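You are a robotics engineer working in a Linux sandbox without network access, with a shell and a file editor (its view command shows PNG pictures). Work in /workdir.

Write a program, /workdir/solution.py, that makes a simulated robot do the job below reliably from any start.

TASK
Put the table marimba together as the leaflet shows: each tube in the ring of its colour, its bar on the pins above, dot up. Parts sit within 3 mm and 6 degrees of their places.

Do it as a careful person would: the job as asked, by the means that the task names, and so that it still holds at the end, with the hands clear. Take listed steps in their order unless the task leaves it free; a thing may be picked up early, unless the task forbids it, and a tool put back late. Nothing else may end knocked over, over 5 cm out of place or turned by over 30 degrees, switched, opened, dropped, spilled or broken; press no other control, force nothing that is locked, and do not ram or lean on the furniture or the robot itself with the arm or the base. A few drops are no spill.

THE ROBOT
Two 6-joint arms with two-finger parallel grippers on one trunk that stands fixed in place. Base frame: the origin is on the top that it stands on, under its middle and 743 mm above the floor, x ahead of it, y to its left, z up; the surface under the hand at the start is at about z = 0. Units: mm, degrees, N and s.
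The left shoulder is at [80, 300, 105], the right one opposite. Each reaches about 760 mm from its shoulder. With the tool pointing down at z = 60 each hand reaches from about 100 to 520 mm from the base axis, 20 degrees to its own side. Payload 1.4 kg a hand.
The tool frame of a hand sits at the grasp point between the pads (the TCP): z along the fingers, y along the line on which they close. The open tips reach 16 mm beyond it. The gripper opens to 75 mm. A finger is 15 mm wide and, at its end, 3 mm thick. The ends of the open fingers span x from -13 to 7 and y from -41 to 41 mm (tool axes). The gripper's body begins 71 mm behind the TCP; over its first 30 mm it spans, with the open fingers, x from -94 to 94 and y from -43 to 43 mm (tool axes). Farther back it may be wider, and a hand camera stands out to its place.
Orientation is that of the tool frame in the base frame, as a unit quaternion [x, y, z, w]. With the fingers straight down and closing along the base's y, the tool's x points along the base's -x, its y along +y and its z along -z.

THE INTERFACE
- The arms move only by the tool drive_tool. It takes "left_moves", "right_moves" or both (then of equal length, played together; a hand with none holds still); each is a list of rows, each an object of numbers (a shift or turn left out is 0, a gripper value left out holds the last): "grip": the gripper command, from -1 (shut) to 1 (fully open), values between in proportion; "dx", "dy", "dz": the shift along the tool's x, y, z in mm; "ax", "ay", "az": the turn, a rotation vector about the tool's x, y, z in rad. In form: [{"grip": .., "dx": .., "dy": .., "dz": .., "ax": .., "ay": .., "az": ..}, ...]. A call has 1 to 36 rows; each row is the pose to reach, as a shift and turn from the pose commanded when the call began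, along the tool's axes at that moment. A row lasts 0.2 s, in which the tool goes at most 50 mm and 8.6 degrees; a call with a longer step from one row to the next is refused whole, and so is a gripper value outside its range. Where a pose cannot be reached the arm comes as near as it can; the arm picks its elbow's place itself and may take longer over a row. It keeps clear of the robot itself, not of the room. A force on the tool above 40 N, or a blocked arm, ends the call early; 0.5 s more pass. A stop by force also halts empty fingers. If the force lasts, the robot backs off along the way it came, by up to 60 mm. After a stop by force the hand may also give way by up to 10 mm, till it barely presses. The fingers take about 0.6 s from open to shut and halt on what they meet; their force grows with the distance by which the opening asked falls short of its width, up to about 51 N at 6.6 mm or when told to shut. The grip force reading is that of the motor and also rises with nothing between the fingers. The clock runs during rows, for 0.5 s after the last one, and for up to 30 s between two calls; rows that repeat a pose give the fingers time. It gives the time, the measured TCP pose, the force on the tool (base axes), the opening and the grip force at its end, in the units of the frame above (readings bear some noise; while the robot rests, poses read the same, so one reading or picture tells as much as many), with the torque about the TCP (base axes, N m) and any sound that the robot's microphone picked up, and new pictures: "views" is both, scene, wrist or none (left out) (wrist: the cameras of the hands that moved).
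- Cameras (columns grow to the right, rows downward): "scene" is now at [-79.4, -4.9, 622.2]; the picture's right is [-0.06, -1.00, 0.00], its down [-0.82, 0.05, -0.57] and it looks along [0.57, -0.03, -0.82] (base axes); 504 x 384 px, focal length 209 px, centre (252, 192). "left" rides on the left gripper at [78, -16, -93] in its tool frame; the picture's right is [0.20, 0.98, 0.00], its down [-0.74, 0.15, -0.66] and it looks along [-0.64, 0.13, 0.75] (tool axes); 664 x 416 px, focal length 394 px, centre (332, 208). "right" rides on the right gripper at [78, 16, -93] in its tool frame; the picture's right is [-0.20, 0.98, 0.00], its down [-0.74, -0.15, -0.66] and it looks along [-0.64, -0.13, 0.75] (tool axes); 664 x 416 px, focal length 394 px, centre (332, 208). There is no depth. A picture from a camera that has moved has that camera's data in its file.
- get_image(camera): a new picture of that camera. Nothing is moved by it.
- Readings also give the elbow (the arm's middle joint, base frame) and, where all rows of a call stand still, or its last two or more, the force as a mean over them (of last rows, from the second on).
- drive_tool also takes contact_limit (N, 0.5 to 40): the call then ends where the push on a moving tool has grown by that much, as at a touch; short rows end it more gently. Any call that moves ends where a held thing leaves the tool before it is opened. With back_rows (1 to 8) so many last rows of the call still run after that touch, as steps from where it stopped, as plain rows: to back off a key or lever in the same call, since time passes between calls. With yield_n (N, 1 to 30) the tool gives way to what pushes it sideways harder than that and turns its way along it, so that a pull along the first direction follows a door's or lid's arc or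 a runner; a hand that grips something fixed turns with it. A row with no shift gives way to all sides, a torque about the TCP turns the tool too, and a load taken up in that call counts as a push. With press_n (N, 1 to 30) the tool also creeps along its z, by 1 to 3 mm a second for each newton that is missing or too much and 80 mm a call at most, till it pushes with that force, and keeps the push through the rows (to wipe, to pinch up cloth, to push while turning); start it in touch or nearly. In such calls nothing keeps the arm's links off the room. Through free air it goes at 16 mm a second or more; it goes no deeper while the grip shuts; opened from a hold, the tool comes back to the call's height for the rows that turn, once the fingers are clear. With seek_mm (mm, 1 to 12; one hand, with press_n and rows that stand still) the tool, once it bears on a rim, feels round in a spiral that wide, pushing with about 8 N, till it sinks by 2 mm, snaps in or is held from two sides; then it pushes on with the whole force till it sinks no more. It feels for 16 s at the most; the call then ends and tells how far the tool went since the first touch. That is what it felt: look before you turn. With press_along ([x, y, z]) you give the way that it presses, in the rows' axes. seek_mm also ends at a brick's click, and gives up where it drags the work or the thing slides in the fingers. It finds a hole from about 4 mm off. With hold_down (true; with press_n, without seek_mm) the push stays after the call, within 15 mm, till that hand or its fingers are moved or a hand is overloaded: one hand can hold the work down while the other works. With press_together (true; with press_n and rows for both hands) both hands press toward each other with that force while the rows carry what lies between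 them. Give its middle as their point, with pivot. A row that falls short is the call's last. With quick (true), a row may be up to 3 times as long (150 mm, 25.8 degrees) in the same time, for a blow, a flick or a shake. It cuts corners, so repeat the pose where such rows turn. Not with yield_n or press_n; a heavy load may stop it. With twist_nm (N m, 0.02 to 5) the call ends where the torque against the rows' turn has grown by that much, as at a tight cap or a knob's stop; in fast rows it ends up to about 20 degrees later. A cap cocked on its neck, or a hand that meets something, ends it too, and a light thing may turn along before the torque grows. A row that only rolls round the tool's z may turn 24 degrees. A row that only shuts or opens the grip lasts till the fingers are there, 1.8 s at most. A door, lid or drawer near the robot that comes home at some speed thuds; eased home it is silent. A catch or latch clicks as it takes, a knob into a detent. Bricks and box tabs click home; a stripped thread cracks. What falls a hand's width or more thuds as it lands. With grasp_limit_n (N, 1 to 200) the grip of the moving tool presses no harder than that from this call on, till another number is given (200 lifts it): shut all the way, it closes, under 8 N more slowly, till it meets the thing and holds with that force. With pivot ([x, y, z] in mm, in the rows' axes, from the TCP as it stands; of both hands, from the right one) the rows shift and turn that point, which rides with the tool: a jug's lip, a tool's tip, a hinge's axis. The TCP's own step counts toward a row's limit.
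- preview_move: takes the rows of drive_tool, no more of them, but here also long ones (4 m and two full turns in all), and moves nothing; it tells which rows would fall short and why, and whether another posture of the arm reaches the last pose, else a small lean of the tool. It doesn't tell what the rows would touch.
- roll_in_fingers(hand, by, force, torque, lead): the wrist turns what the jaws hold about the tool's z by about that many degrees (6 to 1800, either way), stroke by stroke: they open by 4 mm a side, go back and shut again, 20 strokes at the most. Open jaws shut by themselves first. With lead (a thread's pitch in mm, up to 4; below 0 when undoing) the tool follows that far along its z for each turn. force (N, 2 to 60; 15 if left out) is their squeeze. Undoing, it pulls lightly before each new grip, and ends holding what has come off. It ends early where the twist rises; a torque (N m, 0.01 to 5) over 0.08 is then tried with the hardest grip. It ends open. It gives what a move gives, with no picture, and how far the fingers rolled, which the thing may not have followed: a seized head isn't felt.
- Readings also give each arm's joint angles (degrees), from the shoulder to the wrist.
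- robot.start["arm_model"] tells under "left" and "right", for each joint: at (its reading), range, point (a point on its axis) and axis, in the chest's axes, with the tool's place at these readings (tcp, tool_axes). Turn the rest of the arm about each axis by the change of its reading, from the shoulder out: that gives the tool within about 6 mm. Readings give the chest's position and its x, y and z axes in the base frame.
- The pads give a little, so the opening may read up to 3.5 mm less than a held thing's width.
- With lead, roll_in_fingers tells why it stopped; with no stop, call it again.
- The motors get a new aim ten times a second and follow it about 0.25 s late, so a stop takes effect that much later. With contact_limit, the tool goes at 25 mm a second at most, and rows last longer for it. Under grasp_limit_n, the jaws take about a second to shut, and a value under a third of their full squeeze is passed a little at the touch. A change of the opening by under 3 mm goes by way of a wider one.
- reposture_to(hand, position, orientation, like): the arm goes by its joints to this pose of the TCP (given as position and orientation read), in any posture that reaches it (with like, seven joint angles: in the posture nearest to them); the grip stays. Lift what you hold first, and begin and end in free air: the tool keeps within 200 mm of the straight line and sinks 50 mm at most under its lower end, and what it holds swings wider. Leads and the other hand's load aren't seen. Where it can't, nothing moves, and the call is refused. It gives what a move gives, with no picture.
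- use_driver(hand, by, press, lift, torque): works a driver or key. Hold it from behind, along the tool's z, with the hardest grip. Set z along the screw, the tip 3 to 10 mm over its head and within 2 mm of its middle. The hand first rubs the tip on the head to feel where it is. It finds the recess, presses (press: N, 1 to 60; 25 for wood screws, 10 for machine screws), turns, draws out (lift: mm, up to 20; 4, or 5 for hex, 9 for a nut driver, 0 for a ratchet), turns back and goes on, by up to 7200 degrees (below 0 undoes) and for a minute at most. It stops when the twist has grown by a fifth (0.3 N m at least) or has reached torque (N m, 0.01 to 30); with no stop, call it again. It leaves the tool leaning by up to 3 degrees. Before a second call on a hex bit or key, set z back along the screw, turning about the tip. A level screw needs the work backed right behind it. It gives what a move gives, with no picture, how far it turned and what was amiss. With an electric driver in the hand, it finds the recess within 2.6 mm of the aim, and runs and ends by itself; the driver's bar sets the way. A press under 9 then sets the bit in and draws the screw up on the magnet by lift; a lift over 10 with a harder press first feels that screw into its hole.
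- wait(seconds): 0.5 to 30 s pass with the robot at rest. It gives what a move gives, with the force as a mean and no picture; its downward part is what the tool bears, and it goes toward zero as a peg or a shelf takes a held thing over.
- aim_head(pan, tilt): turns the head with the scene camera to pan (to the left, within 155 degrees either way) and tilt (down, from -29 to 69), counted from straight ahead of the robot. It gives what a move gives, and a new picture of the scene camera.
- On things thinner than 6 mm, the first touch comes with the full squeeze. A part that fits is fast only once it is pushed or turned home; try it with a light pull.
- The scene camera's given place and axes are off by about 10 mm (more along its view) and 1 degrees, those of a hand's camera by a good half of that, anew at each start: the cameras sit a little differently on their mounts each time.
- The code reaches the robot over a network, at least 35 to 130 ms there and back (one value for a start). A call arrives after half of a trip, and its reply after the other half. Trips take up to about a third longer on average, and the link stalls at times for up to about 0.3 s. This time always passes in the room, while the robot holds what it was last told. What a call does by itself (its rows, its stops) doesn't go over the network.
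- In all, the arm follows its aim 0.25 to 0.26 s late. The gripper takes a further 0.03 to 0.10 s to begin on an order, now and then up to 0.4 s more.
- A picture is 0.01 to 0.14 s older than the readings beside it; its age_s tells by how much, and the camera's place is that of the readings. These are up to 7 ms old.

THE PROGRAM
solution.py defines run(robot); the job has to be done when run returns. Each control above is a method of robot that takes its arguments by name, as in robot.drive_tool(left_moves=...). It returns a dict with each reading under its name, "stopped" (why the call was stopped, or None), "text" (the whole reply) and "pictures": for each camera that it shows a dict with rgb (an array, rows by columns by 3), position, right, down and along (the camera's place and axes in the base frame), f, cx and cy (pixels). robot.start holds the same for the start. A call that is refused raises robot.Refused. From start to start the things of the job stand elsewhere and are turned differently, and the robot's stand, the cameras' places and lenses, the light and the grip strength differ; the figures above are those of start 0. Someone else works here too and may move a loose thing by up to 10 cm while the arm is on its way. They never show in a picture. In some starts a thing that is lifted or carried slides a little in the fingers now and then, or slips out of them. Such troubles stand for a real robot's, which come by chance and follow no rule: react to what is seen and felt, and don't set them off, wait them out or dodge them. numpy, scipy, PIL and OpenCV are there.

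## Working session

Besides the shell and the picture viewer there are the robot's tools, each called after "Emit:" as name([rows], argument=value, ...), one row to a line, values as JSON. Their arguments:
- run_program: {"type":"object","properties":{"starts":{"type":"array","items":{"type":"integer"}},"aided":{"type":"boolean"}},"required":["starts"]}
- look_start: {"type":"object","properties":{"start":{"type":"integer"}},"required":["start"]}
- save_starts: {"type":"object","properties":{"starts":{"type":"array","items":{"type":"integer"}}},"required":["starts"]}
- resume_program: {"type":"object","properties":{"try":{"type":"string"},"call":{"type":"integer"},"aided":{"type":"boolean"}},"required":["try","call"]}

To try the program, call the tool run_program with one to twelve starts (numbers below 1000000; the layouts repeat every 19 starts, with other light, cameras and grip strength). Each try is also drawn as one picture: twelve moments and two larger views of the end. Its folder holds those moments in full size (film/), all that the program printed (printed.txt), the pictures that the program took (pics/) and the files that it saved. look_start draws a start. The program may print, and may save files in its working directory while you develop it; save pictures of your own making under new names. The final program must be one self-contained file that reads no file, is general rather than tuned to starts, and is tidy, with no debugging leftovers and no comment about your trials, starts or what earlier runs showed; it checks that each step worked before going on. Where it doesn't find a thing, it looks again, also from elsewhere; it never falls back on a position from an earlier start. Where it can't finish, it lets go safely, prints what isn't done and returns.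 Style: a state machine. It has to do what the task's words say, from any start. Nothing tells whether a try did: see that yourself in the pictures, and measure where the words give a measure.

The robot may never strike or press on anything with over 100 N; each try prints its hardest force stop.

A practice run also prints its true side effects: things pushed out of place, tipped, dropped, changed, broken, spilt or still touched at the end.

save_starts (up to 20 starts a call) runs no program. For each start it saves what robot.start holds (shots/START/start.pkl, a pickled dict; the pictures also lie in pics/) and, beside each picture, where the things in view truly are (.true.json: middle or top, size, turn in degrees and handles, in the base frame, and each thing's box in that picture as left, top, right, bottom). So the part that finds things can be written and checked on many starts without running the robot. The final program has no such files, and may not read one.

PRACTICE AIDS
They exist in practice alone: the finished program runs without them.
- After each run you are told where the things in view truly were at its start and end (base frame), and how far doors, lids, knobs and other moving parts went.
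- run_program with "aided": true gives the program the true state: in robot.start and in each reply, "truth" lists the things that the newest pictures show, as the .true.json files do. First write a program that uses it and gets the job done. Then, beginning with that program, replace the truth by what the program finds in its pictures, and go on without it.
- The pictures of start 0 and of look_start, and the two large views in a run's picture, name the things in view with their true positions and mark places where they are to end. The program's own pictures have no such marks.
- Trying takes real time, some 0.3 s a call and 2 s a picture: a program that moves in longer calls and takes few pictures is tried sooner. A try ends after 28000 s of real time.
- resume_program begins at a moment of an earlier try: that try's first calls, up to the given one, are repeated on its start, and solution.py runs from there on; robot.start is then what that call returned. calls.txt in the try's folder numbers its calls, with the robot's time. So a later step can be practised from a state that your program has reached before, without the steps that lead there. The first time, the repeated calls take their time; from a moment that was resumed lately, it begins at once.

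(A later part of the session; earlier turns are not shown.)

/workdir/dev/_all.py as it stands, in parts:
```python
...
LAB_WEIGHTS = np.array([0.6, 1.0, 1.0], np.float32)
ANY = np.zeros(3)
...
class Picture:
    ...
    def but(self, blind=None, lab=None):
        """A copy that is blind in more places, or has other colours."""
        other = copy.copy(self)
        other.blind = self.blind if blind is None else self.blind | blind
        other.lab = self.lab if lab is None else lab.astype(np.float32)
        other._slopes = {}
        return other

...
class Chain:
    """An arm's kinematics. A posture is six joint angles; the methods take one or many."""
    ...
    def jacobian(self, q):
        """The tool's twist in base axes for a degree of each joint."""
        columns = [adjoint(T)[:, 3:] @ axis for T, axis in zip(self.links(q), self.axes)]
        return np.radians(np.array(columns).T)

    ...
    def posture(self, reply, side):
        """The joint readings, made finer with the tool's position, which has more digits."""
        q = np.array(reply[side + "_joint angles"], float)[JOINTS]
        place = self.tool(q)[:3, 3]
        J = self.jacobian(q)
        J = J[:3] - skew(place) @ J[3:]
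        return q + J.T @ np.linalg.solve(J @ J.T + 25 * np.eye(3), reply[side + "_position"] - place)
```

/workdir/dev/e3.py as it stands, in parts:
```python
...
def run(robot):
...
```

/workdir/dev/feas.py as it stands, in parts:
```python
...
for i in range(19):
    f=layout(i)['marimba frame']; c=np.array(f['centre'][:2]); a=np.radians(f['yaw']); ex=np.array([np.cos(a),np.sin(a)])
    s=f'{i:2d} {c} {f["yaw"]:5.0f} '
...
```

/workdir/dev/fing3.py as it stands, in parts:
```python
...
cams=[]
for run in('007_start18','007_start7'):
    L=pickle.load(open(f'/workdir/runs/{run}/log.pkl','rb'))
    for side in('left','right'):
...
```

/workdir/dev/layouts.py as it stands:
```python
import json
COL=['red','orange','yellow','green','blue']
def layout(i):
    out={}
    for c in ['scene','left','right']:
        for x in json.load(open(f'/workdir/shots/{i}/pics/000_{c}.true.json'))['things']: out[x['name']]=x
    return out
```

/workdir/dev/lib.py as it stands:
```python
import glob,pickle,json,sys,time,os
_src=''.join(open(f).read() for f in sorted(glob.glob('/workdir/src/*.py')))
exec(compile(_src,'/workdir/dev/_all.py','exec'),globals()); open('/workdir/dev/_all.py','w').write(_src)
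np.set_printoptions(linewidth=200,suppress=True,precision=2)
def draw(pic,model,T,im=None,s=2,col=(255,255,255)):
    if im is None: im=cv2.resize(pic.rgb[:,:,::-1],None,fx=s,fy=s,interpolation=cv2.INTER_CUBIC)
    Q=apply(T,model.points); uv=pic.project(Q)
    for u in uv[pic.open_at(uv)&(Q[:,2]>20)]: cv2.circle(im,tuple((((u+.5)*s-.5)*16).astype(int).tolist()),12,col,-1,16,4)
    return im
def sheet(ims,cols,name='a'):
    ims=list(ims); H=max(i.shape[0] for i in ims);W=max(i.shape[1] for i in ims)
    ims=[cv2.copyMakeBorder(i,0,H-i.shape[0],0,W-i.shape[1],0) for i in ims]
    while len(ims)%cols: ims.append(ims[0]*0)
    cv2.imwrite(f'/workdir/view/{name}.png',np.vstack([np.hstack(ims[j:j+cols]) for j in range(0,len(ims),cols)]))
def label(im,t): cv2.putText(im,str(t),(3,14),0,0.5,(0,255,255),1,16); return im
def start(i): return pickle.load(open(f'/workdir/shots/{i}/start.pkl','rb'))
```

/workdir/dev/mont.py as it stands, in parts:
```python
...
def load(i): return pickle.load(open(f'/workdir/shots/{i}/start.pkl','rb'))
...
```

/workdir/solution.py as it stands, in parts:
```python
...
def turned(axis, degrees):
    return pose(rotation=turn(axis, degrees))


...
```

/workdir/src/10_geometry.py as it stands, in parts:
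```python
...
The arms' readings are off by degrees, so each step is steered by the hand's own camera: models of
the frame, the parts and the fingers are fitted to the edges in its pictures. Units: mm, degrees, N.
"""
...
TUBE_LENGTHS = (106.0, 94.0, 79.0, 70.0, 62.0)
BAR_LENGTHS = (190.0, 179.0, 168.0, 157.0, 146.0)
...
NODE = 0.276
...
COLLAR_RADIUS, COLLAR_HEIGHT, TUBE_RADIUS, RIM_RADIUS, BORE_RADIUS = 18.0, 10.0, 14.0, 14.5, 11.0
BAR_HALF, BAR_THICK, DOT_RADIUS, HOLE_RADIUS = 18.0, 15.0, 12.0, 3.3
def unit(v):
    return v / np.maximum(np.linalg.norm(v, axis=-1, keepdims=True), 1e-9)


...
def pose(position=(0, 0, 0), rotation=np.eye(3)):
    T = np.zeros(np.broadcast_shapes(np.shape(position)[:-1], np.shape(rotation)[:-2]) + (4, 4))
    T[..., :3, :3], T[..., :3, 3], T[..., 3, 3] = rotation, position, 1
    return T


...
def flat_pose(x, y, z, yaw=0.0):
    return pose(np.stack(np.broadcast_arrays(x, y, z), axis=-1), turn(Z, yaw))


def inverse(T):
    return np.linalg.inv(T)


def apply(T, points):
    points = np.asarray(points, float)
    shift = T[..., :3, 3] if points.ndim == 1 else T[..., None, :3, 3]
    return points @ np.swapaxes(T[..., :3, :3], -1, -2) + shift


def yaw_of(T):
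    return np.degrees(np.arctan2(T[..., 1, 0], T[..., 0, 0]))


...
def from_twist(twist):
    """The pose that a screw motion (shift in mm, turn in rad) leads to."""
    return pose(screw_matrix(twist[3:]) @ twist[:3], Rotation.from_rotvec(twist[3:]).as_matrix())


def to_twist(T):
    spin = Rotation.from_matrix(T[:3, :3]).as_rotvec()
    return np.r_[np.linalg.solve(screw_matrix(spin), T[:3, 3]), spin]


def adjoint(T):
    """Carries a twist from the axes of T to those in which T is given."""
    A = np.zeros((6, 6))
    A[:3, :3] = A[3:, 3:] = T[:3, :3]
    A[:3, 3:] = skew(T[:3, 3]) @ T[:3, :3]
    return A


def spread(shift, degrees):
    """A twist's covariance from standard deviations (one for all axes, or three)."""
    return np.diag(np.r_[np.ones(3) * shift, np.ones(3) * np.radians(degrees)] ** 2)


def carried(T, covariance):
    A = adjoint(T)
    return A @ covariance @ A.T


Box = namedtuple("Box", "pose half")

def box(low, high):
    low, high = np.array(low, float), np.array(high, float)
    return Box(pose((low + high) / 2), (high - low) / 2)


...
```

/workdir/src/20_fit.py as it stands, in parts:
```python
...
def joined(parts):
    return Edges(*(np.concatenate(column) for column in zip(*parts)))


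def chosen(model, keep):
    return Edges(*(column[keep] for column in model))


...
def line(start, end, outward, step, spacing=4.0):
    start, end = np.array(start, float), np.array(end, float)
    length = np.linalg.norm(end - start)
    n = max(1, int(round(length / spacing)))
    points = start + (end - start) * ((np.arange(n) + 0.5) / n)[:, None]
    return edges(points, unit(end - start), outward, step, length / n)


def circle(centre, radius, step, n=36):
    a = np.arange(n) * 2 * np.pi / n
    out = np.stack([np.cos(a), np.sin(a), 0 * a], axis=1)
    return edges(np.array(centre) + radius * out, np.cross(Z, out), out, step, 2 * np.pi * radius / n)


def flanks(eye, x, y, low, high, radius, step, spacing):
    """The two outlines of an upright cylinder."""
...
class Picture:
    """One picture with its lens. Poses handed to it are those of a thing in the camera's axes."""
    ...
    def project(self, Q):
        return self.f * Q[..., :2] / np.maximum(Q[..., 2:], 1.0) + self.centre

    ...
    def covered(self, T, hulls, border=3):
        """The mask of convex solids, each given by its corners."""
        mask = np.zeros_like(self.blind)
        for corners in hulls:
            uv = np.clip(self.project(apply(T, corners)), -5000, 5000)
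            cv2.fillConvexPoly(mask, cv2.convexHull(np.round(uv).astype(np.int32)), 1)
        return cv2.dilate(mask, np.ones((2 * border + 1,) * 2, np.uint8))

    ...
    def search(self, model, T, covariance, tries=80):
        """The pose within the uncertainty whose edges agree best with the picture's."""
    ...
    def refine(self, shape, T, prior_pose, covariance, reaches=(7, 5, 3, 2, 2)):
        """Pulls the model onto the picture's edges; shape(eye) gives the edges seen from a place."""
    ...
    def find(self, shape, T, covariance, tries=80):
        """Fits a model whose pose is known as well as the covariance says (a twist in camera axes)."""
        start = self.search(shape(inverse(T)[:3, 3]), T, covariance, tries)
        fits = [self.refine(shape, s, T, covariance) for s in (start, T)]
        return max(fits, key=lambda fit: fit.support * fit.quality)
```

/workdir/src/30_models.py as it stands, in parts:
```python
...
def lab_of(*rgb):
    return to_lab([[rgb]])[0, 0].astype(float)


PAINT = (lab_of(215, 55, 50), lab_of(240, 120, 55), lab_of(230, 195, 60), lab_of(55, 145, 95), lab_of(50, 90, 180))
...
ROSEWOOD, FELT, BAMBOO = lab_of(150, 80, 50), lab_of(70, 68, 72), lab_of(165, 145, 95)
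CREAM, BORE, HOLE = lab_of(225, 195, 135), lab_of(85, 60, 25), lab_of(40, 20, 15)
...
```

```bash
cd /workdir && cat >> src/30_models.py <<'E'


def tube_edges(eye, i):
    length = TUBE_LENGTHS[i]
    parts = [circle(0 * Z, RIM_RADIUS, CREAM - PAINT[i]), circle(0 * Z, BORE_RADIUS, BORE - CREAM)]
    body = flanks(eye, 0, 0, 6 - length, -COLLAR_HEIGHT - 2, TUBE_RADIUS, ANY, 4)
    ray = eye - body.points
    past = body.points + ray * ((-COLLAR_HEIGHT - body.points[:, 2:]) / ray[:, 2:])
    parts.append(chosen(body, np.hypot(past[:, 0], past[:, 1]) > COLLAR_RADIUS + 1))
    parts.append(flanks(eye, 0, 0, 2 - COLLAR_HEIGHT, -2, COLLAR_RADIUS, ANY, 2))
    for z, facing in ((-0.7, -1), (0.7 - COLLAR_HEIGHT, 1)):
        ring = circle(z * Z, COLLAR_RADIUS - 0.3, ANY)
        parts.append(chosen(ring, facing * (ring.outward * unit(eye - ring.points)).sum(axis=1) > 0.15))
    return joined(parts)


def bar_edges(eye, i):
    half = np.array([BAR_LENGTHS[i] / 2, BAR_HALF])
    parts = [circle(0 * Z, DOT_RADIUS, PAINT[i] - ROSEWOOD)]
    for side in (1, -1):
        parts.append(circle(side * NODE * BAR_LENGTHS[i] * X, HOLE_RADIUS, HOLE - ROSEWOOD, 12))
        for k, (out, along) in enumerate(((side * X, Y), (side * Y, X))):
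            middle = out * half[k] - (BAR_THICK if eye @ out > half[k] else 0) * Z
            parts.append(line(middle - along * (half[1 - k] - 3), middle + along * (half[1 - k] - 3), out, ANY, 4))
    return joined(parts)


def tube_hulls(i):
    ring = circle(0 * Z, 1.0, ANY, 16).points
    return [np.vstack([ring * radius, ring * radius - length * Z])
            for radius, length in ((COLLAR_RADIUS, COLLAR_HEIGHT), (TUBE_RADIUS, TUBE_LENGTHS[i]))]


def corners(b):
    return apply(b.pose, np.array(list(itertools.product((-1, 1), repeat=3))) * b.half)


# A finger's corners: x, distance outward from its pad, z.
FINGER = np.array([[6.8, 3.0, 15.4], [7.0, 7.6, -11.2], [7.0, 27.5, -58.8], [7.0, 27.5, -72.0],
                   [-4.1, 0.1, 15.8], [-16.6, 0.1, 2.0], [-50.9, 2.4, -35.7], [-84.0, 4.0, -72.0],
                   [7.2, -0.3, 15.7], [7.0, 0.0, -11.2], [7.0, 0.0, -72.0], [-29.0, 1.0, -11.2]])
FINGER_GREY = lab_of(62, 60, 64)


def finger(side, opening):
    return (FINGER + opening / 2 * Y) * [1, side, 1]


def finger_edges(opening):
    """The outline of the open fingers as their own camera sees it."""
    parts = []
    for side in (1, -1):
        corner = finger(side, opening)
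        for a, b, outward in ((0, 1, side * Y), (1, 2, side * Y), (4, 5, -X), (5, 6, -X), (0, 8, Z)):
            parts.append(line(0.88 * corner[a] + 0.12 * corner[b], 0.2 * corner[a] + 0.8 * corner[b], outward, -X, 2))
    return joined(parts)


def hand_hulls(opening):
    hulls = [corners(box((-94, -60, -80), (14, 60, -71)))]
    for side in (1, -1):
        corner = finger(side, opening)
        hulls += [corner[[0, 1, 4, 5, 8, 9, 11]], corner[[1, 2, 3, 6, 7, 9, 10, 11]]]
    return hulls
E
cat > src/45_belief.py <<'E'


class Belief:
    """A Kalman filter over the errors of the arms and cameras and the poses of the things."""

    def __init__(self):
        self.members, self.covariance = [], np.zeros((0, 0))

    def enrol(self, member, covariance):
        member.slot = slice(len(self.covariance), len(self.covariance) + len(covariance))
        self.members.append(member)
        self.covariance = block_diag(self.covariance, covariance)

    def fade(self, slot, keep, added):
        self.covariance[slot] *= keep
        self.covariance[:, slot] *= keep
        self.covariance[slot, slot] += added

    def derivative(self, body):
        """How the body's pose, as a twist in base axes, depends on the unknowns."""
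        H = np.zeros((6, len(self.covariance)))
        while body is not None:
            H[:, body.slot] = body.sensitivity()
            body = body.parent
        return H

    def expect(self, camera, thing):
        """The thing's pose in the camera, its derivative and its covariance."""
        to_camera = inverse(camera.place())
        T = to_camera @ thing.place()
        H = adjoint(to_camera) @ (self.derivative(thing) - self.derivative(camera))
        return T, H, H @ self.covariance @ H.T + carried(T, spread(0.2, 0.08))

    def learn(self, camera, thing, fit):
        """Takes in a fit that was made with the expected pose and covariance as its prior."""
        T, H, S = self.expect(camera, thing)
        gain = self.covariance @ H.T @ np.linalg.inv(S)
        change = gain @ to_twist(fit.pose @ inverse(T))
        self.covariance -= gain @ (S - np.linalg.inv(np.linalg.inv(S) + fit.information)) @ gain.T
        self.covariance = (self.covariance + self.covariance.T) / 2
        for member in self.members:
            member.correct(change[member.slot])


class Body:
    """Something with an uncertain pose on its parent: an arm, another body or, for None, the table."""

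    def __init__(self, belief, parent=None, local=np.eye(4), covariance=np.zeros((6, 6))):
        self.belief, self.parent, self.local = belief, parent, local
        belief.enrol(self, covariance)

    def place(self):
        return self.local if self.parent is None else self.parent.place() @ self.local

    def sensitivity(self):
        return adjoint(self.place())

    def correct(self, change):
        self.local = self.local @ from_twist(change)

    def put(self, parent, local, covariance):
        self.parent, self.local = parent, local
        self.belief.fade(self.slot, 0.0, covariance)

    def doubt(self, covariance):
        self.belief.fade(self.slot, 1.0, covariance)
E
cat > src/50_arm.py <<'E'


class Arm:
    """Drives one arm by joint postures and keeps what is known about its errors."""

    MOUNT_AXES = np.array([[0.2026, -0.7384, -0.6432], [0.9792, 0.1529, 0.1329], [0.0, -0.6568, 0.7540]])
    MOUNT_SPREAD = spread((3.6, 3.6, 6.3), 0.3)
    OFFSETS, SAG, PLAY = np.array([1.5, 1.5, 1.5, 2.5, 2.5, 3.5]), np.array([0, 0.6, 0.6, 0.6, 0.3, 0]), 0.15
    parent = None

    def __init__(self, robot, side, belief):
        self.robot, self.side, self.belief = robot, side, belief
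        self.chain = Chain(robot.start, side)
        self.errors = np.zeros((3, 6))
        belief.enrol(self, np.diag(np.r_[self.OFFSETS, self.SAG, np.full(6, self.PLAY)] ** 2))
        s = self.chain.sign
        axes = Rotation.from_matrix(self.MOUNT_AXES * np.outer((1, s, 1), (s, 1, 1))).as_matrix()
        self.camera = Body(belief, self, pose((77.5, -16 * s, -93), axes), self.MOUNT_SPREAD)
        self.q = self.chain.posture(robot.start, side)
        self.aim = self.q.copy()
        self.read(robot.start)

    def levers(self, q):
        """The arm of the hand's weight about each joint, in units of 400 mm."""
        links = self.chain.links(q)
        centre = apply(links[6], (-20, 0, -100))
        return np.stack([(np.cross(Z, centre - T[..., :3, 3]) * (T[..., :3, :3] @ axis)).sum(axis=-1) / 400
                         for T, axis in zip(links, self.chain.axes)], axis=-1)

    def true_angles(self, q):
        return q + self.errors[0] + self.errors[1] * self.levers(q) + self.errors[2]

    def tool(self, q):
        """Where the tool truly is when the joints read q."""
        return self.chain.tool(self.true_angles(q))

    def solve(self, T):
        """The joint readings at which the tool truly is at T."""
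        angles = self.chain.solve(T)
        return 2 * angles - self.true_angles(angles - self.errors[0]) - self.errors[0]

    def place(self):
        return self.tool(self.q)

    def sensitivity(self):
        J = self.chain.jacobian(self.true_angles(self.q))
        return np.hstack([J, J * self.levers(self.q), J])

    def correct(self, change):
        self.errors += change.reshape(3, 6)

    def travel_to(self, q):
        """The gears' play is forgotten as the joints move on."""
        keep = np.exp(-np.linalg.norm(q - self.q) / 30 - 0.02)
        self.errors[2] *= keep
        self.belief.fade(slice(self.slot.stop - 6, self.slot.stop), keep, (1 - keep ** 2) * self.PLAY ** 2 * np.eye(6))
        self.q = q

    def read(self, reply):
        self.travel_to(self.chain.posture(reply, self.side))
        self.opening = reply[self.side + "_gripper_width"]
        self.force = np.array(reply[self.side + "_contact_force"])
        self.shot = reply["pictures"].get(self.side)

    def friction(self, q):
        """Degrees by which each joint stops short of its aim."""
        return np.array([0.23, 0.1, 0.25, 0.35, 0.33, 0.38]) + np.abs(self.levers(q)) * [0, 0.5, 0.25, 0.3, 0, 0]

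    def paced(self, postures, pace):
        """Rows' postures along a path, easing in and out."""
        path = densified([self.q, *postures], 2.0)
        tools = self.chain.tool(path)
        steps = inverse(tools[:-1]) @ tools[1:]
        effort = np.max([np.linalg.norm(steps[:, :3, 3], axis=1) / 33,
                         np.degrees(Rotation.from_matrix(steps[:, :3, :3]).magnitude()) / 5.6,
                         np.abs(np.diff(path, axis=0)).max(axis=1) / 6], axis=0) / pace
        done = np.r_[0, np.cumsum(effort + 1e-9)]
        n = int(np.ceil(done[-1])) + 2
        speeds = np.minimum(np.minimum(np.arange(1, n + 1), np.arange(n, 0, -1)) / 2.5, 1)
        speeds = np.r_[speeds[:n // 2], np.ones(int(np.ceil(max(done[-1] - speeds.sum(), 0)))), speeds[n // 2:]]
        marks = np.cumsum(speeds) / speeds.sum() * done[-1]
        return np.stack([np.interp(marks, done, path[:, j]) for j in range(6)], axis=1)

    def drive(self, postures, opening=None, look=False, pace=1.0, **limits):
        """Moves through the postures, leading each joint by its friction. False if it was stopped."""
        goals = self.paced(postures, pace)
        steps = np.diff(np.vstack([self.q, goals]), axis=0)
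        lead, aims = self.aim - self.q, []
        for goal, step, friction in zip(goals, steps, self.friction(goals)):
            lead = np.clip(lead + step * friction / 0.12, -friction, friction)
            aims.append(goal + lead)
        aims.append(aims[-1])
        start = self.q
        for k in range(0, len(aims), 36):
            last = k + 36 >= len(aims)
            if self.send(aims[k:k + 36], opening, look and last, **limits):
                self.aim = self.q.copy()
                return False
        trust = 0.9 if np.abs(self.q - start).max() > 8 else 0.6
        self.aim = self.aim + trust * (self.q - goals[-1])
        return True

    def send(self, aims, opening=None, look=False, **limits):
        """One call of the robot; returns why it was stopped, if it was."""
        rows = []
        for step in inverse(self.chain.tool(self.aim)) @ self.chain.tool(np.array(aims)):
            values = np.r_[step[:3, 3], Rotation.from_matrix(step[:3, :3]).as_rotvec()]
            rows.append(dict(zip(("dx", "dy", "dz", "ax", "ay", "az"), values.tolist())))
            if opening is not None:
                rows[-1]["grip"] = float(np.clip(opening / 37.5 - 1, -1, 1))
        reply = self.robot.drive_tool(**{self.side + "_moves": rows}, views="wrist" if look else "none", **limits)
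        self.aim = np.array(aims[-1])
        self.read(reply)
        return reply["stopped"]

    def set_opening(self, opening, look=False):
        self.send([self.aim] * 5, opening, look)

    def picture(self):
        """What the hand's camera shows now, blind where the fingers are."""
        if self.shot is None:
            self.read(self.robot.get_image(camera=self.side))
        picture = Picture(self.shot)
        return picture.but(picture.covered(inverse(self.camera.local), hand_hulls(self.opening)))

    def fit_fingers(self, picture):
        """Learns how the camera sits on the hand from the outline of the open fingers."""
        T, _, covariance = self.belief.expect(self.camera, self)
        model = finger_edges(self.opening)
        picture.blind[:] = 0
        brightness = np.linalg.norm(picture.lab - FINGER_GREY * LAB_WEIGHTS, axis=2)
        first = picture.but(lab=2 * np.clip(brightness, 6, 18)[..., None] * X).search(model, T, 2 * covariance, 300)
        fit = picture.refine(lambda eye: model._replace(step=0 * model.step), first, T, covariance)
        if fit.quality > 0.8:
            self.belief.learn(self.camera, self, fit)
        return fit.quality > 0.8
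E
python - <<'E'
s=open('/workdir/src/10_geometry.py').read()
s=s.replace('''Box = namedtuple''','''def densified(points, step):
    """A polyline with no step longer than the given one in any coordinate."""
    result = [np.array(points[:1], float)]
    for a, b in zip(points, points[1:]):
        n = max(1, int(np.ceil(np.abs(b - a).max() / step)))
        result.append(a + (b - a) * (np.arange(1, n + 1) / n)[:, None])
    return np.vstack(result)


Box = namedtuple''')
open('/workdir/src/10_geometry.py','w').write(s)
E
cd dev && cat > t3.py <<'E'
from lib import *
class R: pass
for run in('007_start18','007_start7'):
    L=pickle.load(open(f'/workdir/runs/{run}/log.pkl','rb')); R.start=start(int(run.split('start')[1]))
    from layouts import layout
    fr=layout(int(run.split('start')[1]))['marimba frame']
    B=Belief(); arms={s:Arm(R,s,B) for s in('left','right')}
    F=Body(B,None,flat_pose(fr['centre'][0]+8,fr['centre'][1]-8,0,fr['yaw']+1),spread((15,15,.3),(.03,.03,2)))
    for side,a in arms.items():
        print(a.fit_fingers(a.picture()))
        for n,e in enumerate([e for e in L if e['side']==side and e['r']['pictures']][:10]):
            a.read(e['r']); p=a.picture(); T,H,S=B.expect(a.camera,F); t=time.time()
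            f=p.find(frame_edges,T,S); d=to_twist(inverse(T)@f.pose); x=to_twist(f.pose@inverse(T))
            B.learn(a.camera,F,f); print(n,round(f.quality,2),round(f.support),apply(inverse(T)@f.pose,[0,0,130])-[0,0,130],np.degrees(d[3:]),'chi',round(x@np.linalg.solve(S,x),1),round(time.time()-t,2))
        print(a.errors,np.sqrt(np.diag(B.covariance)[a.slot]),F.local[:3,3],yaw_of(F.local),fr['centre'],fr['yaw'])
    q=a.q; print(a.solve(a.tool(q))-q)
E
python t3.py
```

```text
True
0 0.91 412 [-13.02   2.36   3.47] [-0.93  0.85 -1.85] chi 1.2 0.57
1 0.92 343 [-0.69 -0.56 -0.86] [ 0.05  0.09 -0.05] chi 0.4 0.27
2 0.86 338 [ 2.33  2.34 -2.18] [ 0.17 -0.04  0.19] chi 3.2 0.22
3 0.88 394 [-0.23 -1.    1.83] [-0.2  -0.06 -0.21] chi 1.9 0.31
4 0.84 326 [ 0.43  1.65 -2.39] [ 0.3  -0.02  0.11] chi 3.1 0.26
5 0.89 451 [-0.82 -1.37  0.97] [-0.18  0.04 -0.17] chi 1.8 0.32
6 0.89 419 [-3.52 -2.07 -1.04] [ 0.05  0.11 -0.15] chi 4.5 0.33
7 0.9 448 [-0.63 -0.89  0.52] [-0.02 -0.21 -0.1 ] chi 1.3 0.32
8 0.87 329 [-2.38 -2.95  0.51] [-0.19  0.12 -0.36] chi 8.8 0.31
9 0.87 466 [-1.   -1.89 -1.04] [-0.06  0.06 -0.31] chi 5.7 0.33
[[-0.42  0.42 -0.01  0.7   1.26  0.59]
 [ 0.   -0.05  0.12 -0.07  0.03  0.  ]
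 [-0.28 -0.15 -0.04  0.11  0.16  0.05]] [0.99 0.29 0.42 0.17 0.11 0.28 0.   0.37 0.53 0.54 0.28 0.   0.09 0.1  0.11 0.11 0.12 0.11] [321.85  -7.84  -0.03] -1.3639150529097452 [320.0, -10.0, 81.0] -2.0
True
0 0.93 531 [ 2.08 -0.88  6.21] [ 3.72  0.79 -3.11] chi 1.7 0.48
1 0.72 260 [ 0.06 -1.17 -6.78] [-0.85  0.97 -0.3 ] chi 8.6 0.35
2 0.96 410 [-0.24  1.53  2.59] [ 0.61 -0.01  0.18] chi 3.7 0.32
3 0.92 485 [ 1.87 -2.27 -1.62] [-0.03  0.1  -0.37] chi 7.6 0.32
4 0.88 353 [ 0.99 -2.05 -2.32] [-0.24  0.14 -0.19] chi 4.7 0.31
5 0.93 386 [-1.75  0.09  0.44] [0.07 0.   0.29] chi 3.5 0.3
6 0.89 344 [-2.15 -0.43 -2.17] [-0.06  0.71 -0.05] chi 4.0 0.31
7 0.9 425 [-2.76  1.85 -0.53] [0.15 0.24 0.33] chi 5.4 0.31
8 0.91 364 [-0.87 -0.19 -0.75] [ 0.06  0.36 -0.02] chi 1.7 0.3
9 0.93 389 [ 0.21 -0.34 -0.24] [0.01 0.05 0.01] chi 0.5 0.3
[[ 0.2   0.8  -0.62 -0.06 -0.34 -4.69]
 [ 0.   -0.36  0.27  0.24  0.01  0.  ]
 [ 0.04 -0.04 -0.05 -0.06  0.04 -0.03]] [0.14 0.27 0.41 0.16 0.11 0.26 0.   0.37 0.55 0.56 0.28 0.   0.1  0.11 0.12 0.11 0.11 0.12] [321.37  -9.83  -0.07] -1.4571795838947124 [320.0, -10.0, 81.0] -2.0
[ 0. -0. -0. -0.  0.  0.]
True
0 0.81 368 [11.83 -5.07  0.55] [-2.13 -2.27 -1.99] chi 1.4 0.47
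1 0.77 326 [ 0.21 -0.24  0.12] [-0.08  0.05 -0.13] chi 0.6 0.22
2 0.82 385 [ 1.79 -1.14 -2.51] [ 0.11 -0.18  0.13] chi 3.4 0.24
3 0.81 478 [0.19 1.03 2.72] [-0.09  0.2  -0.22] chi 4.1 0.3
4 0.8 349 [ 1.19 -0.54 -2.57] [ 0.21 -0.19  0.13] chi 2.9 0.34
5 0.75 418 [-0.79  1.26  0.96] [ 0.01  0.17 -0.21] chi 1.6 0.32
6 0.86 317 [-2.91  4.55  1.44] [ 0.43  0.6  -0.24] chi 12.6 0.3
7 0.85 323 [-1.02  0.67  0.68] [0.13 0.26 0.04] chi 5.3 0.29
8 0.87 448 [-2.04  2.97  0.76] [ 0.21  0.27 -0.41] chi 8.3 0.3
9 0.77 405 [-0.45  0.17 -0.93] [0.25 0.04 0.03] chi 2.9 0.31
[[-0.82  0.55 -0.72 -0.63 -1.53  1.75]
 [ 0.    0.34  0.2   0.05  0.36  0.  ]
 [-0.05 -0.13 -0.05  0.08  0.2  -0.09]] [0.98 0.28 0.41 0.16 0.12 0.29 0.   0.36 0.53 0.54 0.28 0.   0.1  0.11 0.11 0.11 0.12 0.12] [315.94  -2.76  -0.04] 103.89080357541343 [306.0, 0.0, 81.0] 104.0
True
0 0.87 453 [-11.32   6.78 -18.05] [3.66 2.07 0.29] chi 4.4 0.61
1 0.9 384 [-2.44 -1.39 -0.52] [ 0.18 -0.07 -0.5 ] chi 7.7 0.31
2 0.89 443 [-0.83  0.75 -1.41] [ 0.12  0.25 -0.05] chi 1.3 0.31
3 0.93 411 [2.76 1.58 2.26] [-0.35 -0.    0.73] chi 8.4 0.29
4 0.84 431 [-1.3  -0.27  0.67] [-0.07  0.   -0.09] chi 1.2 0.31
5 0.87 395 [ 2.91  1.79 -1.31] [-0.16  0.14  0.3 ] chi 8.6 0.31
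6 0.92 443 [ 1.79  0.84 -0.17] [-0.16  0.05  0.1 ] chi 5.8 0.27
7 0.91 450 [ 1.    0.27 -0.11] [-0.02 -0.02 -0.  ] chi 2.5 0.31
8 0.82 429 [2.54 1.03 0.2 ] [-0.03 -0.05  0.37] chi 7.3 0.31
9 0.89 479 [ 1.35  1.28 -0.46] [-0.04  0.14  0.28] chi 4.0 0.33
[[ 1.09  0.03 -0.47 -3.5   2.14 -0.82]
 [ 0.   -0.03  0.09  0.07  0.02  0.  ]
 [-0.31 -0.01 -0.05 -0.01  0.04  0.11]] [0.14 0.29 0.4  0.17 0.12 0.27 0.   0.41 0.53 0.53 0.28 0.   0.11 0.11 0.12 0.11 0.11 0.12] [319.73   2.08  -0.05] 104.60805646861911 [306.0, 0.0, 81.0] 104.0
[ 0. -0. -0. -0.  0.  0.]
```

```bash
cd /workdir/dev && python - <<'E'
from lib import *
L=pickle.load(open(f'/workdir/runs/007_start7/log.pkl','rb'))
print({tuple(t['centre'])+(t['yaw'],) for e in L for t in e['r'].get('truth',[]) if 'frame' in t['name']})
print(np.array(start(7)['arm_model']['left']['point'])[0],np.array(start(7)['arm_model']['right']['point'])[0])
E
sed -i 's/\[:10\]):/[:16]):/' t3.py; python t3.py | grep -v chi
```

```text
{(306.0, 0.0, 81.0, 104.0)}
[ 60.  300.  -40.9] [  60.  -300.   -40.9]
True
[[-0.3   0.32 -0.13  0.84  1.24  0.63]
 [ 0.   -0.08  0.3   0.21 -0.01  0.  ]
 [-0.19 -0.09  0.05  0.11  0.11 -0.04]] [0.99 0.26 0.39 0.15 0.08 0.24 0.   0.34 0.47 0.48 0.28 0.   0.09 0.1  0.11 0.11 0.12 0.11] [320.59  -8.    -0.02] -1.4408122384406246 [320.0, -10.0, 81.0] -2.0
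True
[[ 0.17  0.78 -0.71 -0.02 -0.32 -4.85]
 [ 0.   -0.35  0.43  0.31  0.07  0.  ]
 [ 0.05 -0.05  0.06  0.02  0.08 -0.12]] [0.11 0.24 0.4  0.14 0.08 0.24 0.   0.31 0.5  0.51 0.28 0.   0.09 0.09 0.11 0.1  0.11 0.1 ] [320.93  -9.62  -0.11] -1.382732656184663 [320.0, -10.0, 81.0] -2.0
[ 0. -0.  0.  0. -0.  0.]
True
[[-0.9   0.39 -0.66 -0.59 -1.53  1.68]
 [ 0.    0.28  0.27  0.39  0.38  0.  ]
 [-0.13 -0.11  0.03  0.12  0.19 -0.14]] [0.98 0.25 0.38 0.14 0.09 0.25 0.   0.34 0.48 0.48 0.28 0.   0.1  0.1  0.11 0.11 0.12 0.11] [315.81  -1.97  -0.04] 103.96389731872462 [306.0, 0.0, 81.0] 104.0
True
[[ 1.09  0.04 -0.55 -3.48  2.14 -0.84]
 [ 0.   -0.08  0.27  0.25 -0.01  0.  ]
 [-0.1  -0.03  0.07  0.08  0.04  0.  ]] [0.11 0.27 0.39 0.15 0.09 0.24 0.   0.33 0.5  0.49 0.28 0.   0.09 0.11 0.11 0.11 0.11 0.12] [319.4    2.32  -0.08] 104.65229322881927 [306.0, 0.0, 81.0] 104.0
[ 0. -0.  0.  0.  0.  0.]
```

```bash
cd /workdir/dev && ls /tmp/cal1.pkl && python cal2.py | grep -v '^\[' ; cat > t4.py <<'E'
from lib import *
from layouts import layout
class R: pass
for run in('007_start7','007_start18'):
    L=pickle.load(open(f'/workdir/runs/{run}/log.pkl','rb')); R.start=start(int(run.split('start')[1]))
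    fr=layout(int(run.split('start')[1]))['marimba frame']
    for sd in(.3,15):
      for side in('left','right'):
        B=Belief(); a=Arm(R,side,B)
        F=Body(B,None,flat_pose(fr['centre'][0],fr['centre'][1],0,fr['yaw']),spread((sd,sd,.3),(.03,.03,sd/7+.3)))
        a.fit_fingers(a.picture()); chi=[]
        for n,e in enumerate([e for e in L if e['side']==side and e['r']['pictures']][:16]):
            a.read(e['r']); p=a.picture(); T,H,S=B.expect(a.camera,F)
            f=p.find(frame_edges,T,S); x=to_twist(f.pose@inverse(T))
            B.learn(a.camera,F,f); chi.append(x@np.linalg.solve(S,x))
        print(run,side,sd,'chi',round(sum(chi)),a.errors[:2].ravel(),F.local[:3,3],np.sqrt(np.diag(B.covariance)[F.slot][:2]),a.camera.local[:3,3])
E
python t4.py
```

```text
/tmp/cal1.pkl
007_start18 left
  off rms [0.57 0.93 0.75] [0.23 0.13 0.13] cam [ 4.36 -1.4   6.99] [ 0.03 -0.11 -0.23] off [-0.18  0.31 -0.05  1.03  1.05  0.53]
  off+sag rms [0.52 0.94 0.67] [0.23 0.12 0.12] cam [ 4.29 -1.26  7.21] [ 0.11 -0.05 -0.18] off [-0.15  0.47 -0.82  1.04  1.07  0.55]
  off+sag+sign rms [0.55 0.86 0.64] [0.24 0.1  0.1 ] cam [ 4.23 -1.42  7.59] [-0.13 -0.11 -0.22] off [-0.15  0.29 -0.74  0.72  1.06  0.53]
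   frame [-0.24  0.24 -0.45  0.  ] sag [ 0.   -0.    0.15  0.03 -0.81  0.21] sign [ 0.    0.07 -0.19  0.18  0.48 -0.17] tau [ 0.    2.19  5.7   0.95 -0.45  0.02]
007_start18 right
  off rms [0.85 0.61 0.65] [0.14 0.17 0.16] cam [ 4.54 -0.45  2.81] [-0.05 -0.21 -0.02] off [ 0.01  0.19 -0.09  0.05 -0.51 -4.8 ]
  off+sag rms [0.76 0.62 0.64] [0.14 0.18 0.16] cam [ 4.54 -0.44  2.82] [-0.05 -0.21 -0.02] off [ 0.02  0.15 -0.42 -0.08 -0.5  -4.79]
  off+sag+sign rms [0.78 0.63 0.6 ] [0.13 0.17 0.16] cam [ 4.56 -0.45  2.79] [-0.06 -0.21 -0.02] off [ 0.03  0.11 -0.28 -0.08 -0.5  -4.77]
   frame [ 0.04 -0.18 -0.2   0.02] sag [ 0.    0.01  0.05  0.19 -0.33  0.01] sign [ 0.    0.03 -0.07 -0.02  0.14 -0.05] tau [ 0.    2.77  5.58  0.94 -0.44  0.02]
007_start7 left
  off rms [1.11 1.12 1.01] [0.33 0.27 0.22] cam [ 3.65 -2.89  0.12] [ 0.63 -0.25 -0.28] off [-0.16 -0.34  0.55 -0.62 -1.74  1.99]
  off+sag rms [1.1  1.01 0.84] [0.31 0.29 0.19] cam [ 3.62 -3.15 -0.32] [ 0.49 -0.3  -0.31] off [-0.24 -1.03  1.12 -0.73 -1.8   1.95]
  off+sag+sign rms [1.13 0.93 0.76] [0.31 0.26 0.18] cam [ 3.34 -3.02  0.34] [ 0.38 -0.29 -0.28] off [-0.22 -0.81  0.97 -0.67 -1.79  1.95]
   frame [-0.42 -0.37 -0.73 -0.02] sag [ 0.    0.11 -0.06  0.21 -0.18  0.07] sign [ 0.   -0.2   0.24 -0.17  0.43  0.15] tau [ 0.    2.18  5.71  0.96 -0.44  0.02]
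007_start7 right
  off rms [1.35 0.97 0.99] [0.17 0.26 0.25] cam [-3.63 -5.31  2.37] [-0.06  0.01  0.23] off [ 2.27 -0.88  0.82 -3.45  1.94 -0.44]
  off+sag rms [1.29 0.9  0.41] [0.18 0.28 0.26] cam [-3.63 -6.08  2.13] [-0.06 -0.11  0.1 ] off [ 2.36 -1.96  1.37 -3.58  2.   -0.28]
  off+sag+sign rms [1.31 0.92 0.42] [0.19 0.27 0.22] cam [-3.71 -6.17  2.19] [-0.16 -0.09  0.13] off [ 2.36 -1.64  1.12 -2.96  2.   -0.29]
   frame [ 0.41 -0.99  0.52  0.03] sag [ 0.    0.16  0.02 -0.04 -0.02  0.  ] sign [ 0.   -0.41  0.28 -0.74  0.1  -0.2 ] tau [ 0.    2.78  5.62  0.98 -0.43  0.02]
007_start7 left 0.3 chi 177 [-0.14 -1.06  0.47 -0.27 -1.6   1.57  0.    0.89 -0.06  0.52  0.72  0.  ] [306.98  -1.04  -0.02] [0.27 0.29] [ 74.57 -19.99 -93.  ]
007_start7 right 0.3 chi 245 [ 2.42 -2.29  0.83 -2.95  2.37 -0.17  0.    1.23  0.05  0.09  0.5   0.  ] [307.26   1.25  -0.01] [0.29 0.28] [ 73.27  19.77 -93.93]
007_start7 left 15 chi 65 [-0.37  0.4  -0.66 -0.59 -1.53  1.67  0.    0.28  0.26  0.4   0.37  0.  ] [313.03  -4.29  -0.04] [3.35 6.64] [ 74.69 -19.68 -91.54]
007_start7 right 15 chi 54 [ 0.73  0.36 -0.72 -3.54  2.22 -0.55  0.   -0.25  0.27  0.29 -0.07  0.  ] [322.35   1.49  -0.07] [5.92 4.12] [ 73.47  20.08 -92.19]
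007_start18 left 0.3 chi 57 [-0.04  0.52 -0.29  0.77  1.24  0.65  0.   -0.17  0.36  0.19 -0.06  0.  ] [319.83  -9.85  -0.02] [0.29 0.28] [ 81.29 -21.16 -99.87]
007_start18 right 0.3 chi 52 [ 0.17  0.47 -0.47 -0.02 -0.37 -5.11  0.   -0.22  0.39  0.32  0.11  0.  ] [320.   -10.14  -0.03] [0.29 0.28] [ 81.44  13.14 -96.65]
007_start18 left 15 chi 53 [-0.06  0.3  -0.12  0.84  1.24  0.63  0.   -0.07  0.3   0.2  -0.01  0.  ] [319.18  -9.09  -0.02] [5.72 5.12] [  81.26  -21.17 -100.13]
007_start18 right 15 chi 45 [-0.16  0.37 -0.4   0.01 -0.4  -5.24  0.   -0.19  0.38  0.32  0.14  0.  ] [321.23 -11.91  -0.02] [5.59 4.8 ] [ 81.43  13.25 -96.72]
```

```bash
cd /workdir/dev && cat > t4.py <<'E'
from lib import *
from layouts import layout
class R: pass
class Arm2(Arm):
    def place(s): return s.parent.place()@s.tool(s.q)
for run in('007_start7','007_start18'):
    L=pickle.load(open(f'/workdir/runs/{run}/log.pkl','rb')); R.start=start(int(run.split('start')[1]))
    fr=layout(int(run.split('start')[1]))['marimba frame']
    for sd in((10,10,.1,.01),(10,10,10,.01),(10,10,10,1)):
      for side in('left','right'):
        B=Belief(); a=Arm2(R,side,B); c=pose(a.chain.foot); a.parent=Body(B,None,np.eye(4),carried(c,spread(sd[:3],(sd[3],sd[3],.01))))
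        F=Body(B,None,flat_pose(fr['centre'][0],fr['centre'][1],0,fr['yaw']),spread((.3,.3,.1),(.03,.03,.3)))
        a.fit_fingers(a.picture()); chi=[]
        for n,e in enumerate([e for e in L if e['side']==side and e['r']['pictures']][:16]):
            a.read(e['r']); p=a.picture(); T,H,S=B.expect(a.camera,F)
            f=p.find(frame_edges,T,S); x=to_twist(f.pose@inverse(T))
            B.learn(a.camera,F,f); chi.append(x@np.linalg.solve(S,x))
        print(run,side,sd,'chi',round(sum(chi)),a.errors[:2].ravel(),to_twist(inverse(c)@a.parent.local@c)*[1,1,1,57,57,57])
E
python t4.py
```

```text
007_start7 left (10, 10, 0.1, 0.01) chi 67 [-0.84  0.39 -0.67 -0.58 -1.53  1.73  0.    0.27  0.26  0.39  0.36  0.  ] [-9.49  2.18  0.    0.   -0.    0.  ]
007_start7 right (10, 10, 0.1, 0.01) chi 57 [ 0.72  0.37 -0.72 -3.53  2.22 -0.52  0.   -0.26  0.25  0.27 -0.08  0.  ] [-16.4   -1.4    0.01   0.    -0.     0.  ]
007_start7 left (10, 10, 10, 0.01) chi 67 [-0.84  0.26 -0.26 -0.91 -1.52  1.74  0.    0.38  0.26  0.45  0.37  0.  ] [-9.49  2.2   1.57  0.   -0.    0.  ]
007_start7 right (10, 10, 10, 0.01) chi 55 [ 0.74  0.23 -0.15 -4.01  2.23 -0.5   0.   -0.17  0.26  0.4  -0.07  0.  ] [-16.37  -1.55   2.26   0.    -0.     0.  ]
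007_start7 left (10, 10, 10, 1) chi 44 [-0.74  0.13 -0.49 -0.78 -1.95  2.3   0.    0.21  0.32  0.3   0.28  0.  ] [-7.25  4.37  0.93  0.77 -0.43  0.  ]
007_start7 right (10, 10, 10, 1) chi 42 [ 0.82  0.56 -0.08 -3.86  2.03 -0.28  0.   -0.06  0.26  0.33  0.17  0.  ] [-14.38  -1.75   1.25   0.26  -0.69   0.  ]
007_start18 left (10, 10, 0.1, 0.01) chi 53 [ 0.23  0.3  -0.12  0.84  1.23  0.62  0.   -0.08  0.3   0.2  -0.    0.  ] [ 2.36  0.38  0.    0.   -0.   -0.  ]
007_start18 right (10, 10, 0.1, 0.01) chi 46 [-0.67  0.36 -0.41  0.02 -0.39 -5.2   0.   -0.17  0.38  0.33  0.14  0.  ] [-3.81  4.31  0.   -0.   -0.   -0.  ]
007_start18 left (10, 10, 10, 0.01) chi 53 [ 0.23  0.22  0.16  0.6   1.24  0.63  0.   -0.01  0.3   0.24  0.    0.  ] [ 2.38  0.41  1.11  0.   -0.   -0.  ]
007_start18 right (10, 10, 10, 0.01) chi 47 [-0.65  0.3  -0.2  -0.14 -0.37 -5.17  0.   -0.12  0.38  0.35  0.14  0.  ] [-3.79  4.26  0.81 -0.   -0.   -0.  ]
007_start18 left (10, 10, 10, 1) chi 34 [ 0.36  0.59  0.08  0.83  0.86  1.15  0.   -0.08  0.18  0.29  0.2   0.  ] [ 4.83  1.9  -0.4   0.19 -0.8  -0.  ]
007_start18 right (10, 10, 10, 1) chi 45 [-0.57  0.19 -0.09 -0.17 -0.66 -4.84  0.   -0.1   0.29  0.31  0.19  0.  ] [-2.29  2.74  1.19 -0.42 -0.28 -0.  ]
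```

```bash
cd /workdir && python - <<'E'
s=open('src/50_arm.py').read()
s=s.replace("    parent = None\n","")
s=s.replace("""        self.errors = np.zeros((3, 6))
""","""        self.parent = Body(belief, covariance=carried(pose(self.chain.foot), spread((7, 7, 2), (0.5, 0.5, 0.01))))
        self.errors = np.zeros((3, 6))
""")
s=s.replace("        return self.chain.tool(self.true_angles(q))","        return self.parent.local @ self.chain.tool(self.true_angles(q))")
s=s.replace("angles = self.chain.solve(T)\n","angles = self.chain.solve(inverse(self.parent.local) @ T)\n")
s=s.replace("        J = self.chain.jacobian(self.true_angles(self.q))","        J = adjoint(self.parent.local) @ self.chain.jacobian(self.true_angles(self.q))")
s=s.replace("np.array([1.5, 1.5, 1.5, 2.5, 2.5, 3.5]), np.array([0, 0.6, 0.6, 0.6, 0.3, 0]), 0.15","np.array([1.0, 1.0, 1.0, 2.5, 2.5, 3.5]), np.array([0, 0.4, 0.5, 0.5, 0.3, 0]), 0.13")
open('src/50_arm.py','w').write(s)
E
cat > dev/mk.sh <<'E'
#!/bin/bash
# usage: mk.sh extra.py ...
cd /workdir; cat src/*.py "$@" > solution.py; python -m py_compile solution.py && wc -l solution.py
E
chmod +x dev/mk.sh
cat > dev/e4.py <<'E'

import pickle
def run(robot):
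    LOG=[]; rng=np.random.default_rng(0); B=Belief(); L,R=[Arm(robot,s,B) for s in('left','right')]
    for a in(L,R): a.drive([a.q-[0,35,0,0,0,0]])
    qr=R.solve(pose((400,-90,330))@turned(Z,30)@turned(Y,125)); print(qr)
    Q=rng.uniform([-20,-60,20,-40,20,-110],[90,40,130,84,160,110],(200000,6)); T=L.tool(Q); C=T@L.camera.local
    tg=apply(R.tool(qr),(-30,0,-110)); v=apply(inverse(C),tg)
    ok=(np.abs(v[:,0])<40)&(np.abs(v[:,1]+70)<20)&(np.abs(v[:,2]-430)<40)&(T[:,2,3]>270)&(T[:,0,3]>170)&(T[:,0,3]<430)&(C[:,2,3]>280)&(T[:,1,3]>120)
    ql=Q[ok][np.abs(C[ok,2,2]).argmin()]; print(ok.sum(),ql)
    L.drive([ql]); 
    for roll in(0,90,-90,45):
        R.drive([np.r_[qr[:5],roll]]); print(R.q-np.r_[qr[:5],roll])
        LOG.append((robot.get_image(camera='left'),robot.get_image(camera='scene')))
    pickle.dump(LOG,open('log.pkl','wb'))
E
dev/mk.sh dev/e4.py
```

```text
797 solution.py
```

Emit:
run_program(starts=[18], aided=true)

```text
start 18: the program ran to its end; ended at 35 s after 15 calls; force stops 0; side effects: none; picture: runs/011_start18/film.png
truly, at the start (base frame, mm): marimba frame middle [320.0, -10.0, 81.0], turned -2.0 degrees; red-collared tube middle [265.0, 365.0, 53.0], turned -106.0 degrees; red-dotted bar middle [387.0, -203.0, 8.0], turned 110.0 degrees; orange-collared tube middle [377.0, -449.0, 47.0], turned 74.0 degrees; orange-dotted bar middle [173.0, 183.0, 8.0], turned 113.0 degrees; yellow-collared tube middle [346.0, 402.0, 40.0], turned 73.0 degrees; yellow-dotted bar middle [233.0, -365.0, 8.0], turned 104.0 degrees; green-collared tube middle [452.0, 464.0, 35.0], turned -80.0 degrees; green-dotted bar middle [292.0, -523.0, 8.0], turned -87.0 degrees; blue-collared tube middle [253.0, -192.0, 31.0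], turned -23.0 degrees; blue-dotted bar middle [433.0, 252.0, 8.0], turned -80.0 degrees; leaflet middle [654.0, 297.0, 133.0], turned -89.0 degrees; beeswax tin lid middle [660.0, -240.0, 27.0], turned -90.0 degrees; beeswax tin middle [660.0, -240.0, 15.0], turned -90.0 degrees; marimba mallet middle [640.0, -420.0, 11.0], turned -86.0 degrees; marimba mallet middle [640.0, -470.0, 11.0], turned -95.0 degrees
truly, at the end (base frame, mm): marimba frame middle [320.0, -10.0, 81.0], turned -2.0 degrees; red-collared tube middle [265.0, 365.0, 53.0], turned -106.0 degrees; red-dotted bar middle [387.0, -203.0, 8.0], turned 110.0 degrees; orange-collared tube middle [377.0, -449.0, 47.0], turned 74.0 degrees; orange-dotted bar middle [173.0, 183.0, 8.0], turned 113.0 degrees; yellow-collared tube middle [346.0, 402.0, 40.0], turned 73.0 degrees; yellow-dotted bar middle [233.0, -365.0, 8.0], turned 104.0 degrees; green-collared tube middle [452.0, 464.0, 35.0], turned -80.0 degrees; green-dotted bar middle [292.0, -523.0, 8.0], turned -87.0 degrees; blue-collared tube middle [253.0, -192.0, 31.0], turned -23.0 degrees; blue-dotted bar middle [433.0, 252.0, 8.0], turned -80.0 degrees; beeswax tin lid middle [660.0, -240.0, 27.0], turned -90.0 degrees
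[32.34021163 -1.12421325 72.55571272 53.590965   91.91681371  1.34279128]
21 [   1.61488927  -40.84860322   97.65702112   45.53851153   41.31517281
 -105.59589953]
[-1.02645659 -0.39592408  0.75720118  0.33432958 -0.52242458 -0.1985046 ]
[ 0.56629182  0.61434897 -0.56116327 -0.2913003   0.58009869  0.20005758]
[ 0.01902809 -0.3942695   0.42190873  0.39653555 -0.49956755  0.09768945]
[-0.01562876  0.42849594 -0.74450703 -0.48191411  0.57327435 -0.29932609]
```

```bash
cd /workdir/dev && cat > h1.py <<'E'
from lib import *
class R: start=start(18)
LOG=pickle.load(open('/workdir/runs/011_start18/log.pkl','rb'))
B=Belief(); A={s:Arm(R,s,B) for s in('left','right')}
A['left'].errors[0]=[-.1,.3,-.1,.85,1.24,.6]; A['right'].errors[0]=[0,.37,-.4,0,-.4,-5]; A['left'].camera.local[:3,3]=[81.3,-21.2,-100]
ims=[]
for r,_ in LOG:
    for a in A.values(): a.read(r)
    p=Picture(r['pictures']['left']); T=inverse(A['left'].camera.place())@A['right'].place()
    im=cv2.resize((255*(p.rgb[:,:,::-1]/255.)**.6).astype(np.uint8),None,fx=2,fy=2,interpolation=cv2.INTER_CUBIC)
    def wire(b,col):
        c=corners(b); u=((p.project(apply(T,c))+.5)*2).astype(int)
        for i in range(8):
            for k in(1,2,4):
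                if i&k: cv2.line(im,tuple(u[i].tolist()),tuple(u[i-k].tolist()),col,1,16)
    wire(box((-94,-43,-101),(94,43,-71)),(0,255,255))
    for s in(1,-1):
        for u in (p.project(apply(T,finger(s,75)))+.5)*2: cv2.circle(im,tuple(u.astype(int).tolist()),2,(0,0,255),-1)
    u=(p.project(apply(T,(-30,0,-90)))*2).astype(int); ims.append(im[max(u[1]-270,0):u[1]+270,u[0]-330:u[0]+330][::-1,::-1])
sheet(ims,2)
E
python h1.py
```

```text
Traceback (most recent call last):
  File "/workdir/dev/h1.py", line 8, in <module>
    for a in A.values(): a.read(r)
                         ~~~~~~^^^
  File "/workdir/dev/_all.py", line 706, in read
    self.travel_to(self.chain.posture(reply, self.side))
                   ~~~~~~~~~~~~~~~~~~^^^^^^^^^^^^^^^^^^
  File "/workdir/dev/_all.py", line 576, in posture
    q = np.array(reply[side + "_joint angles"], float)[JOINTS]
                 ~~~~~^^^^^^^^^^^^^^^^^^^^^^^^
KeyError: 'left_joint angles'
```

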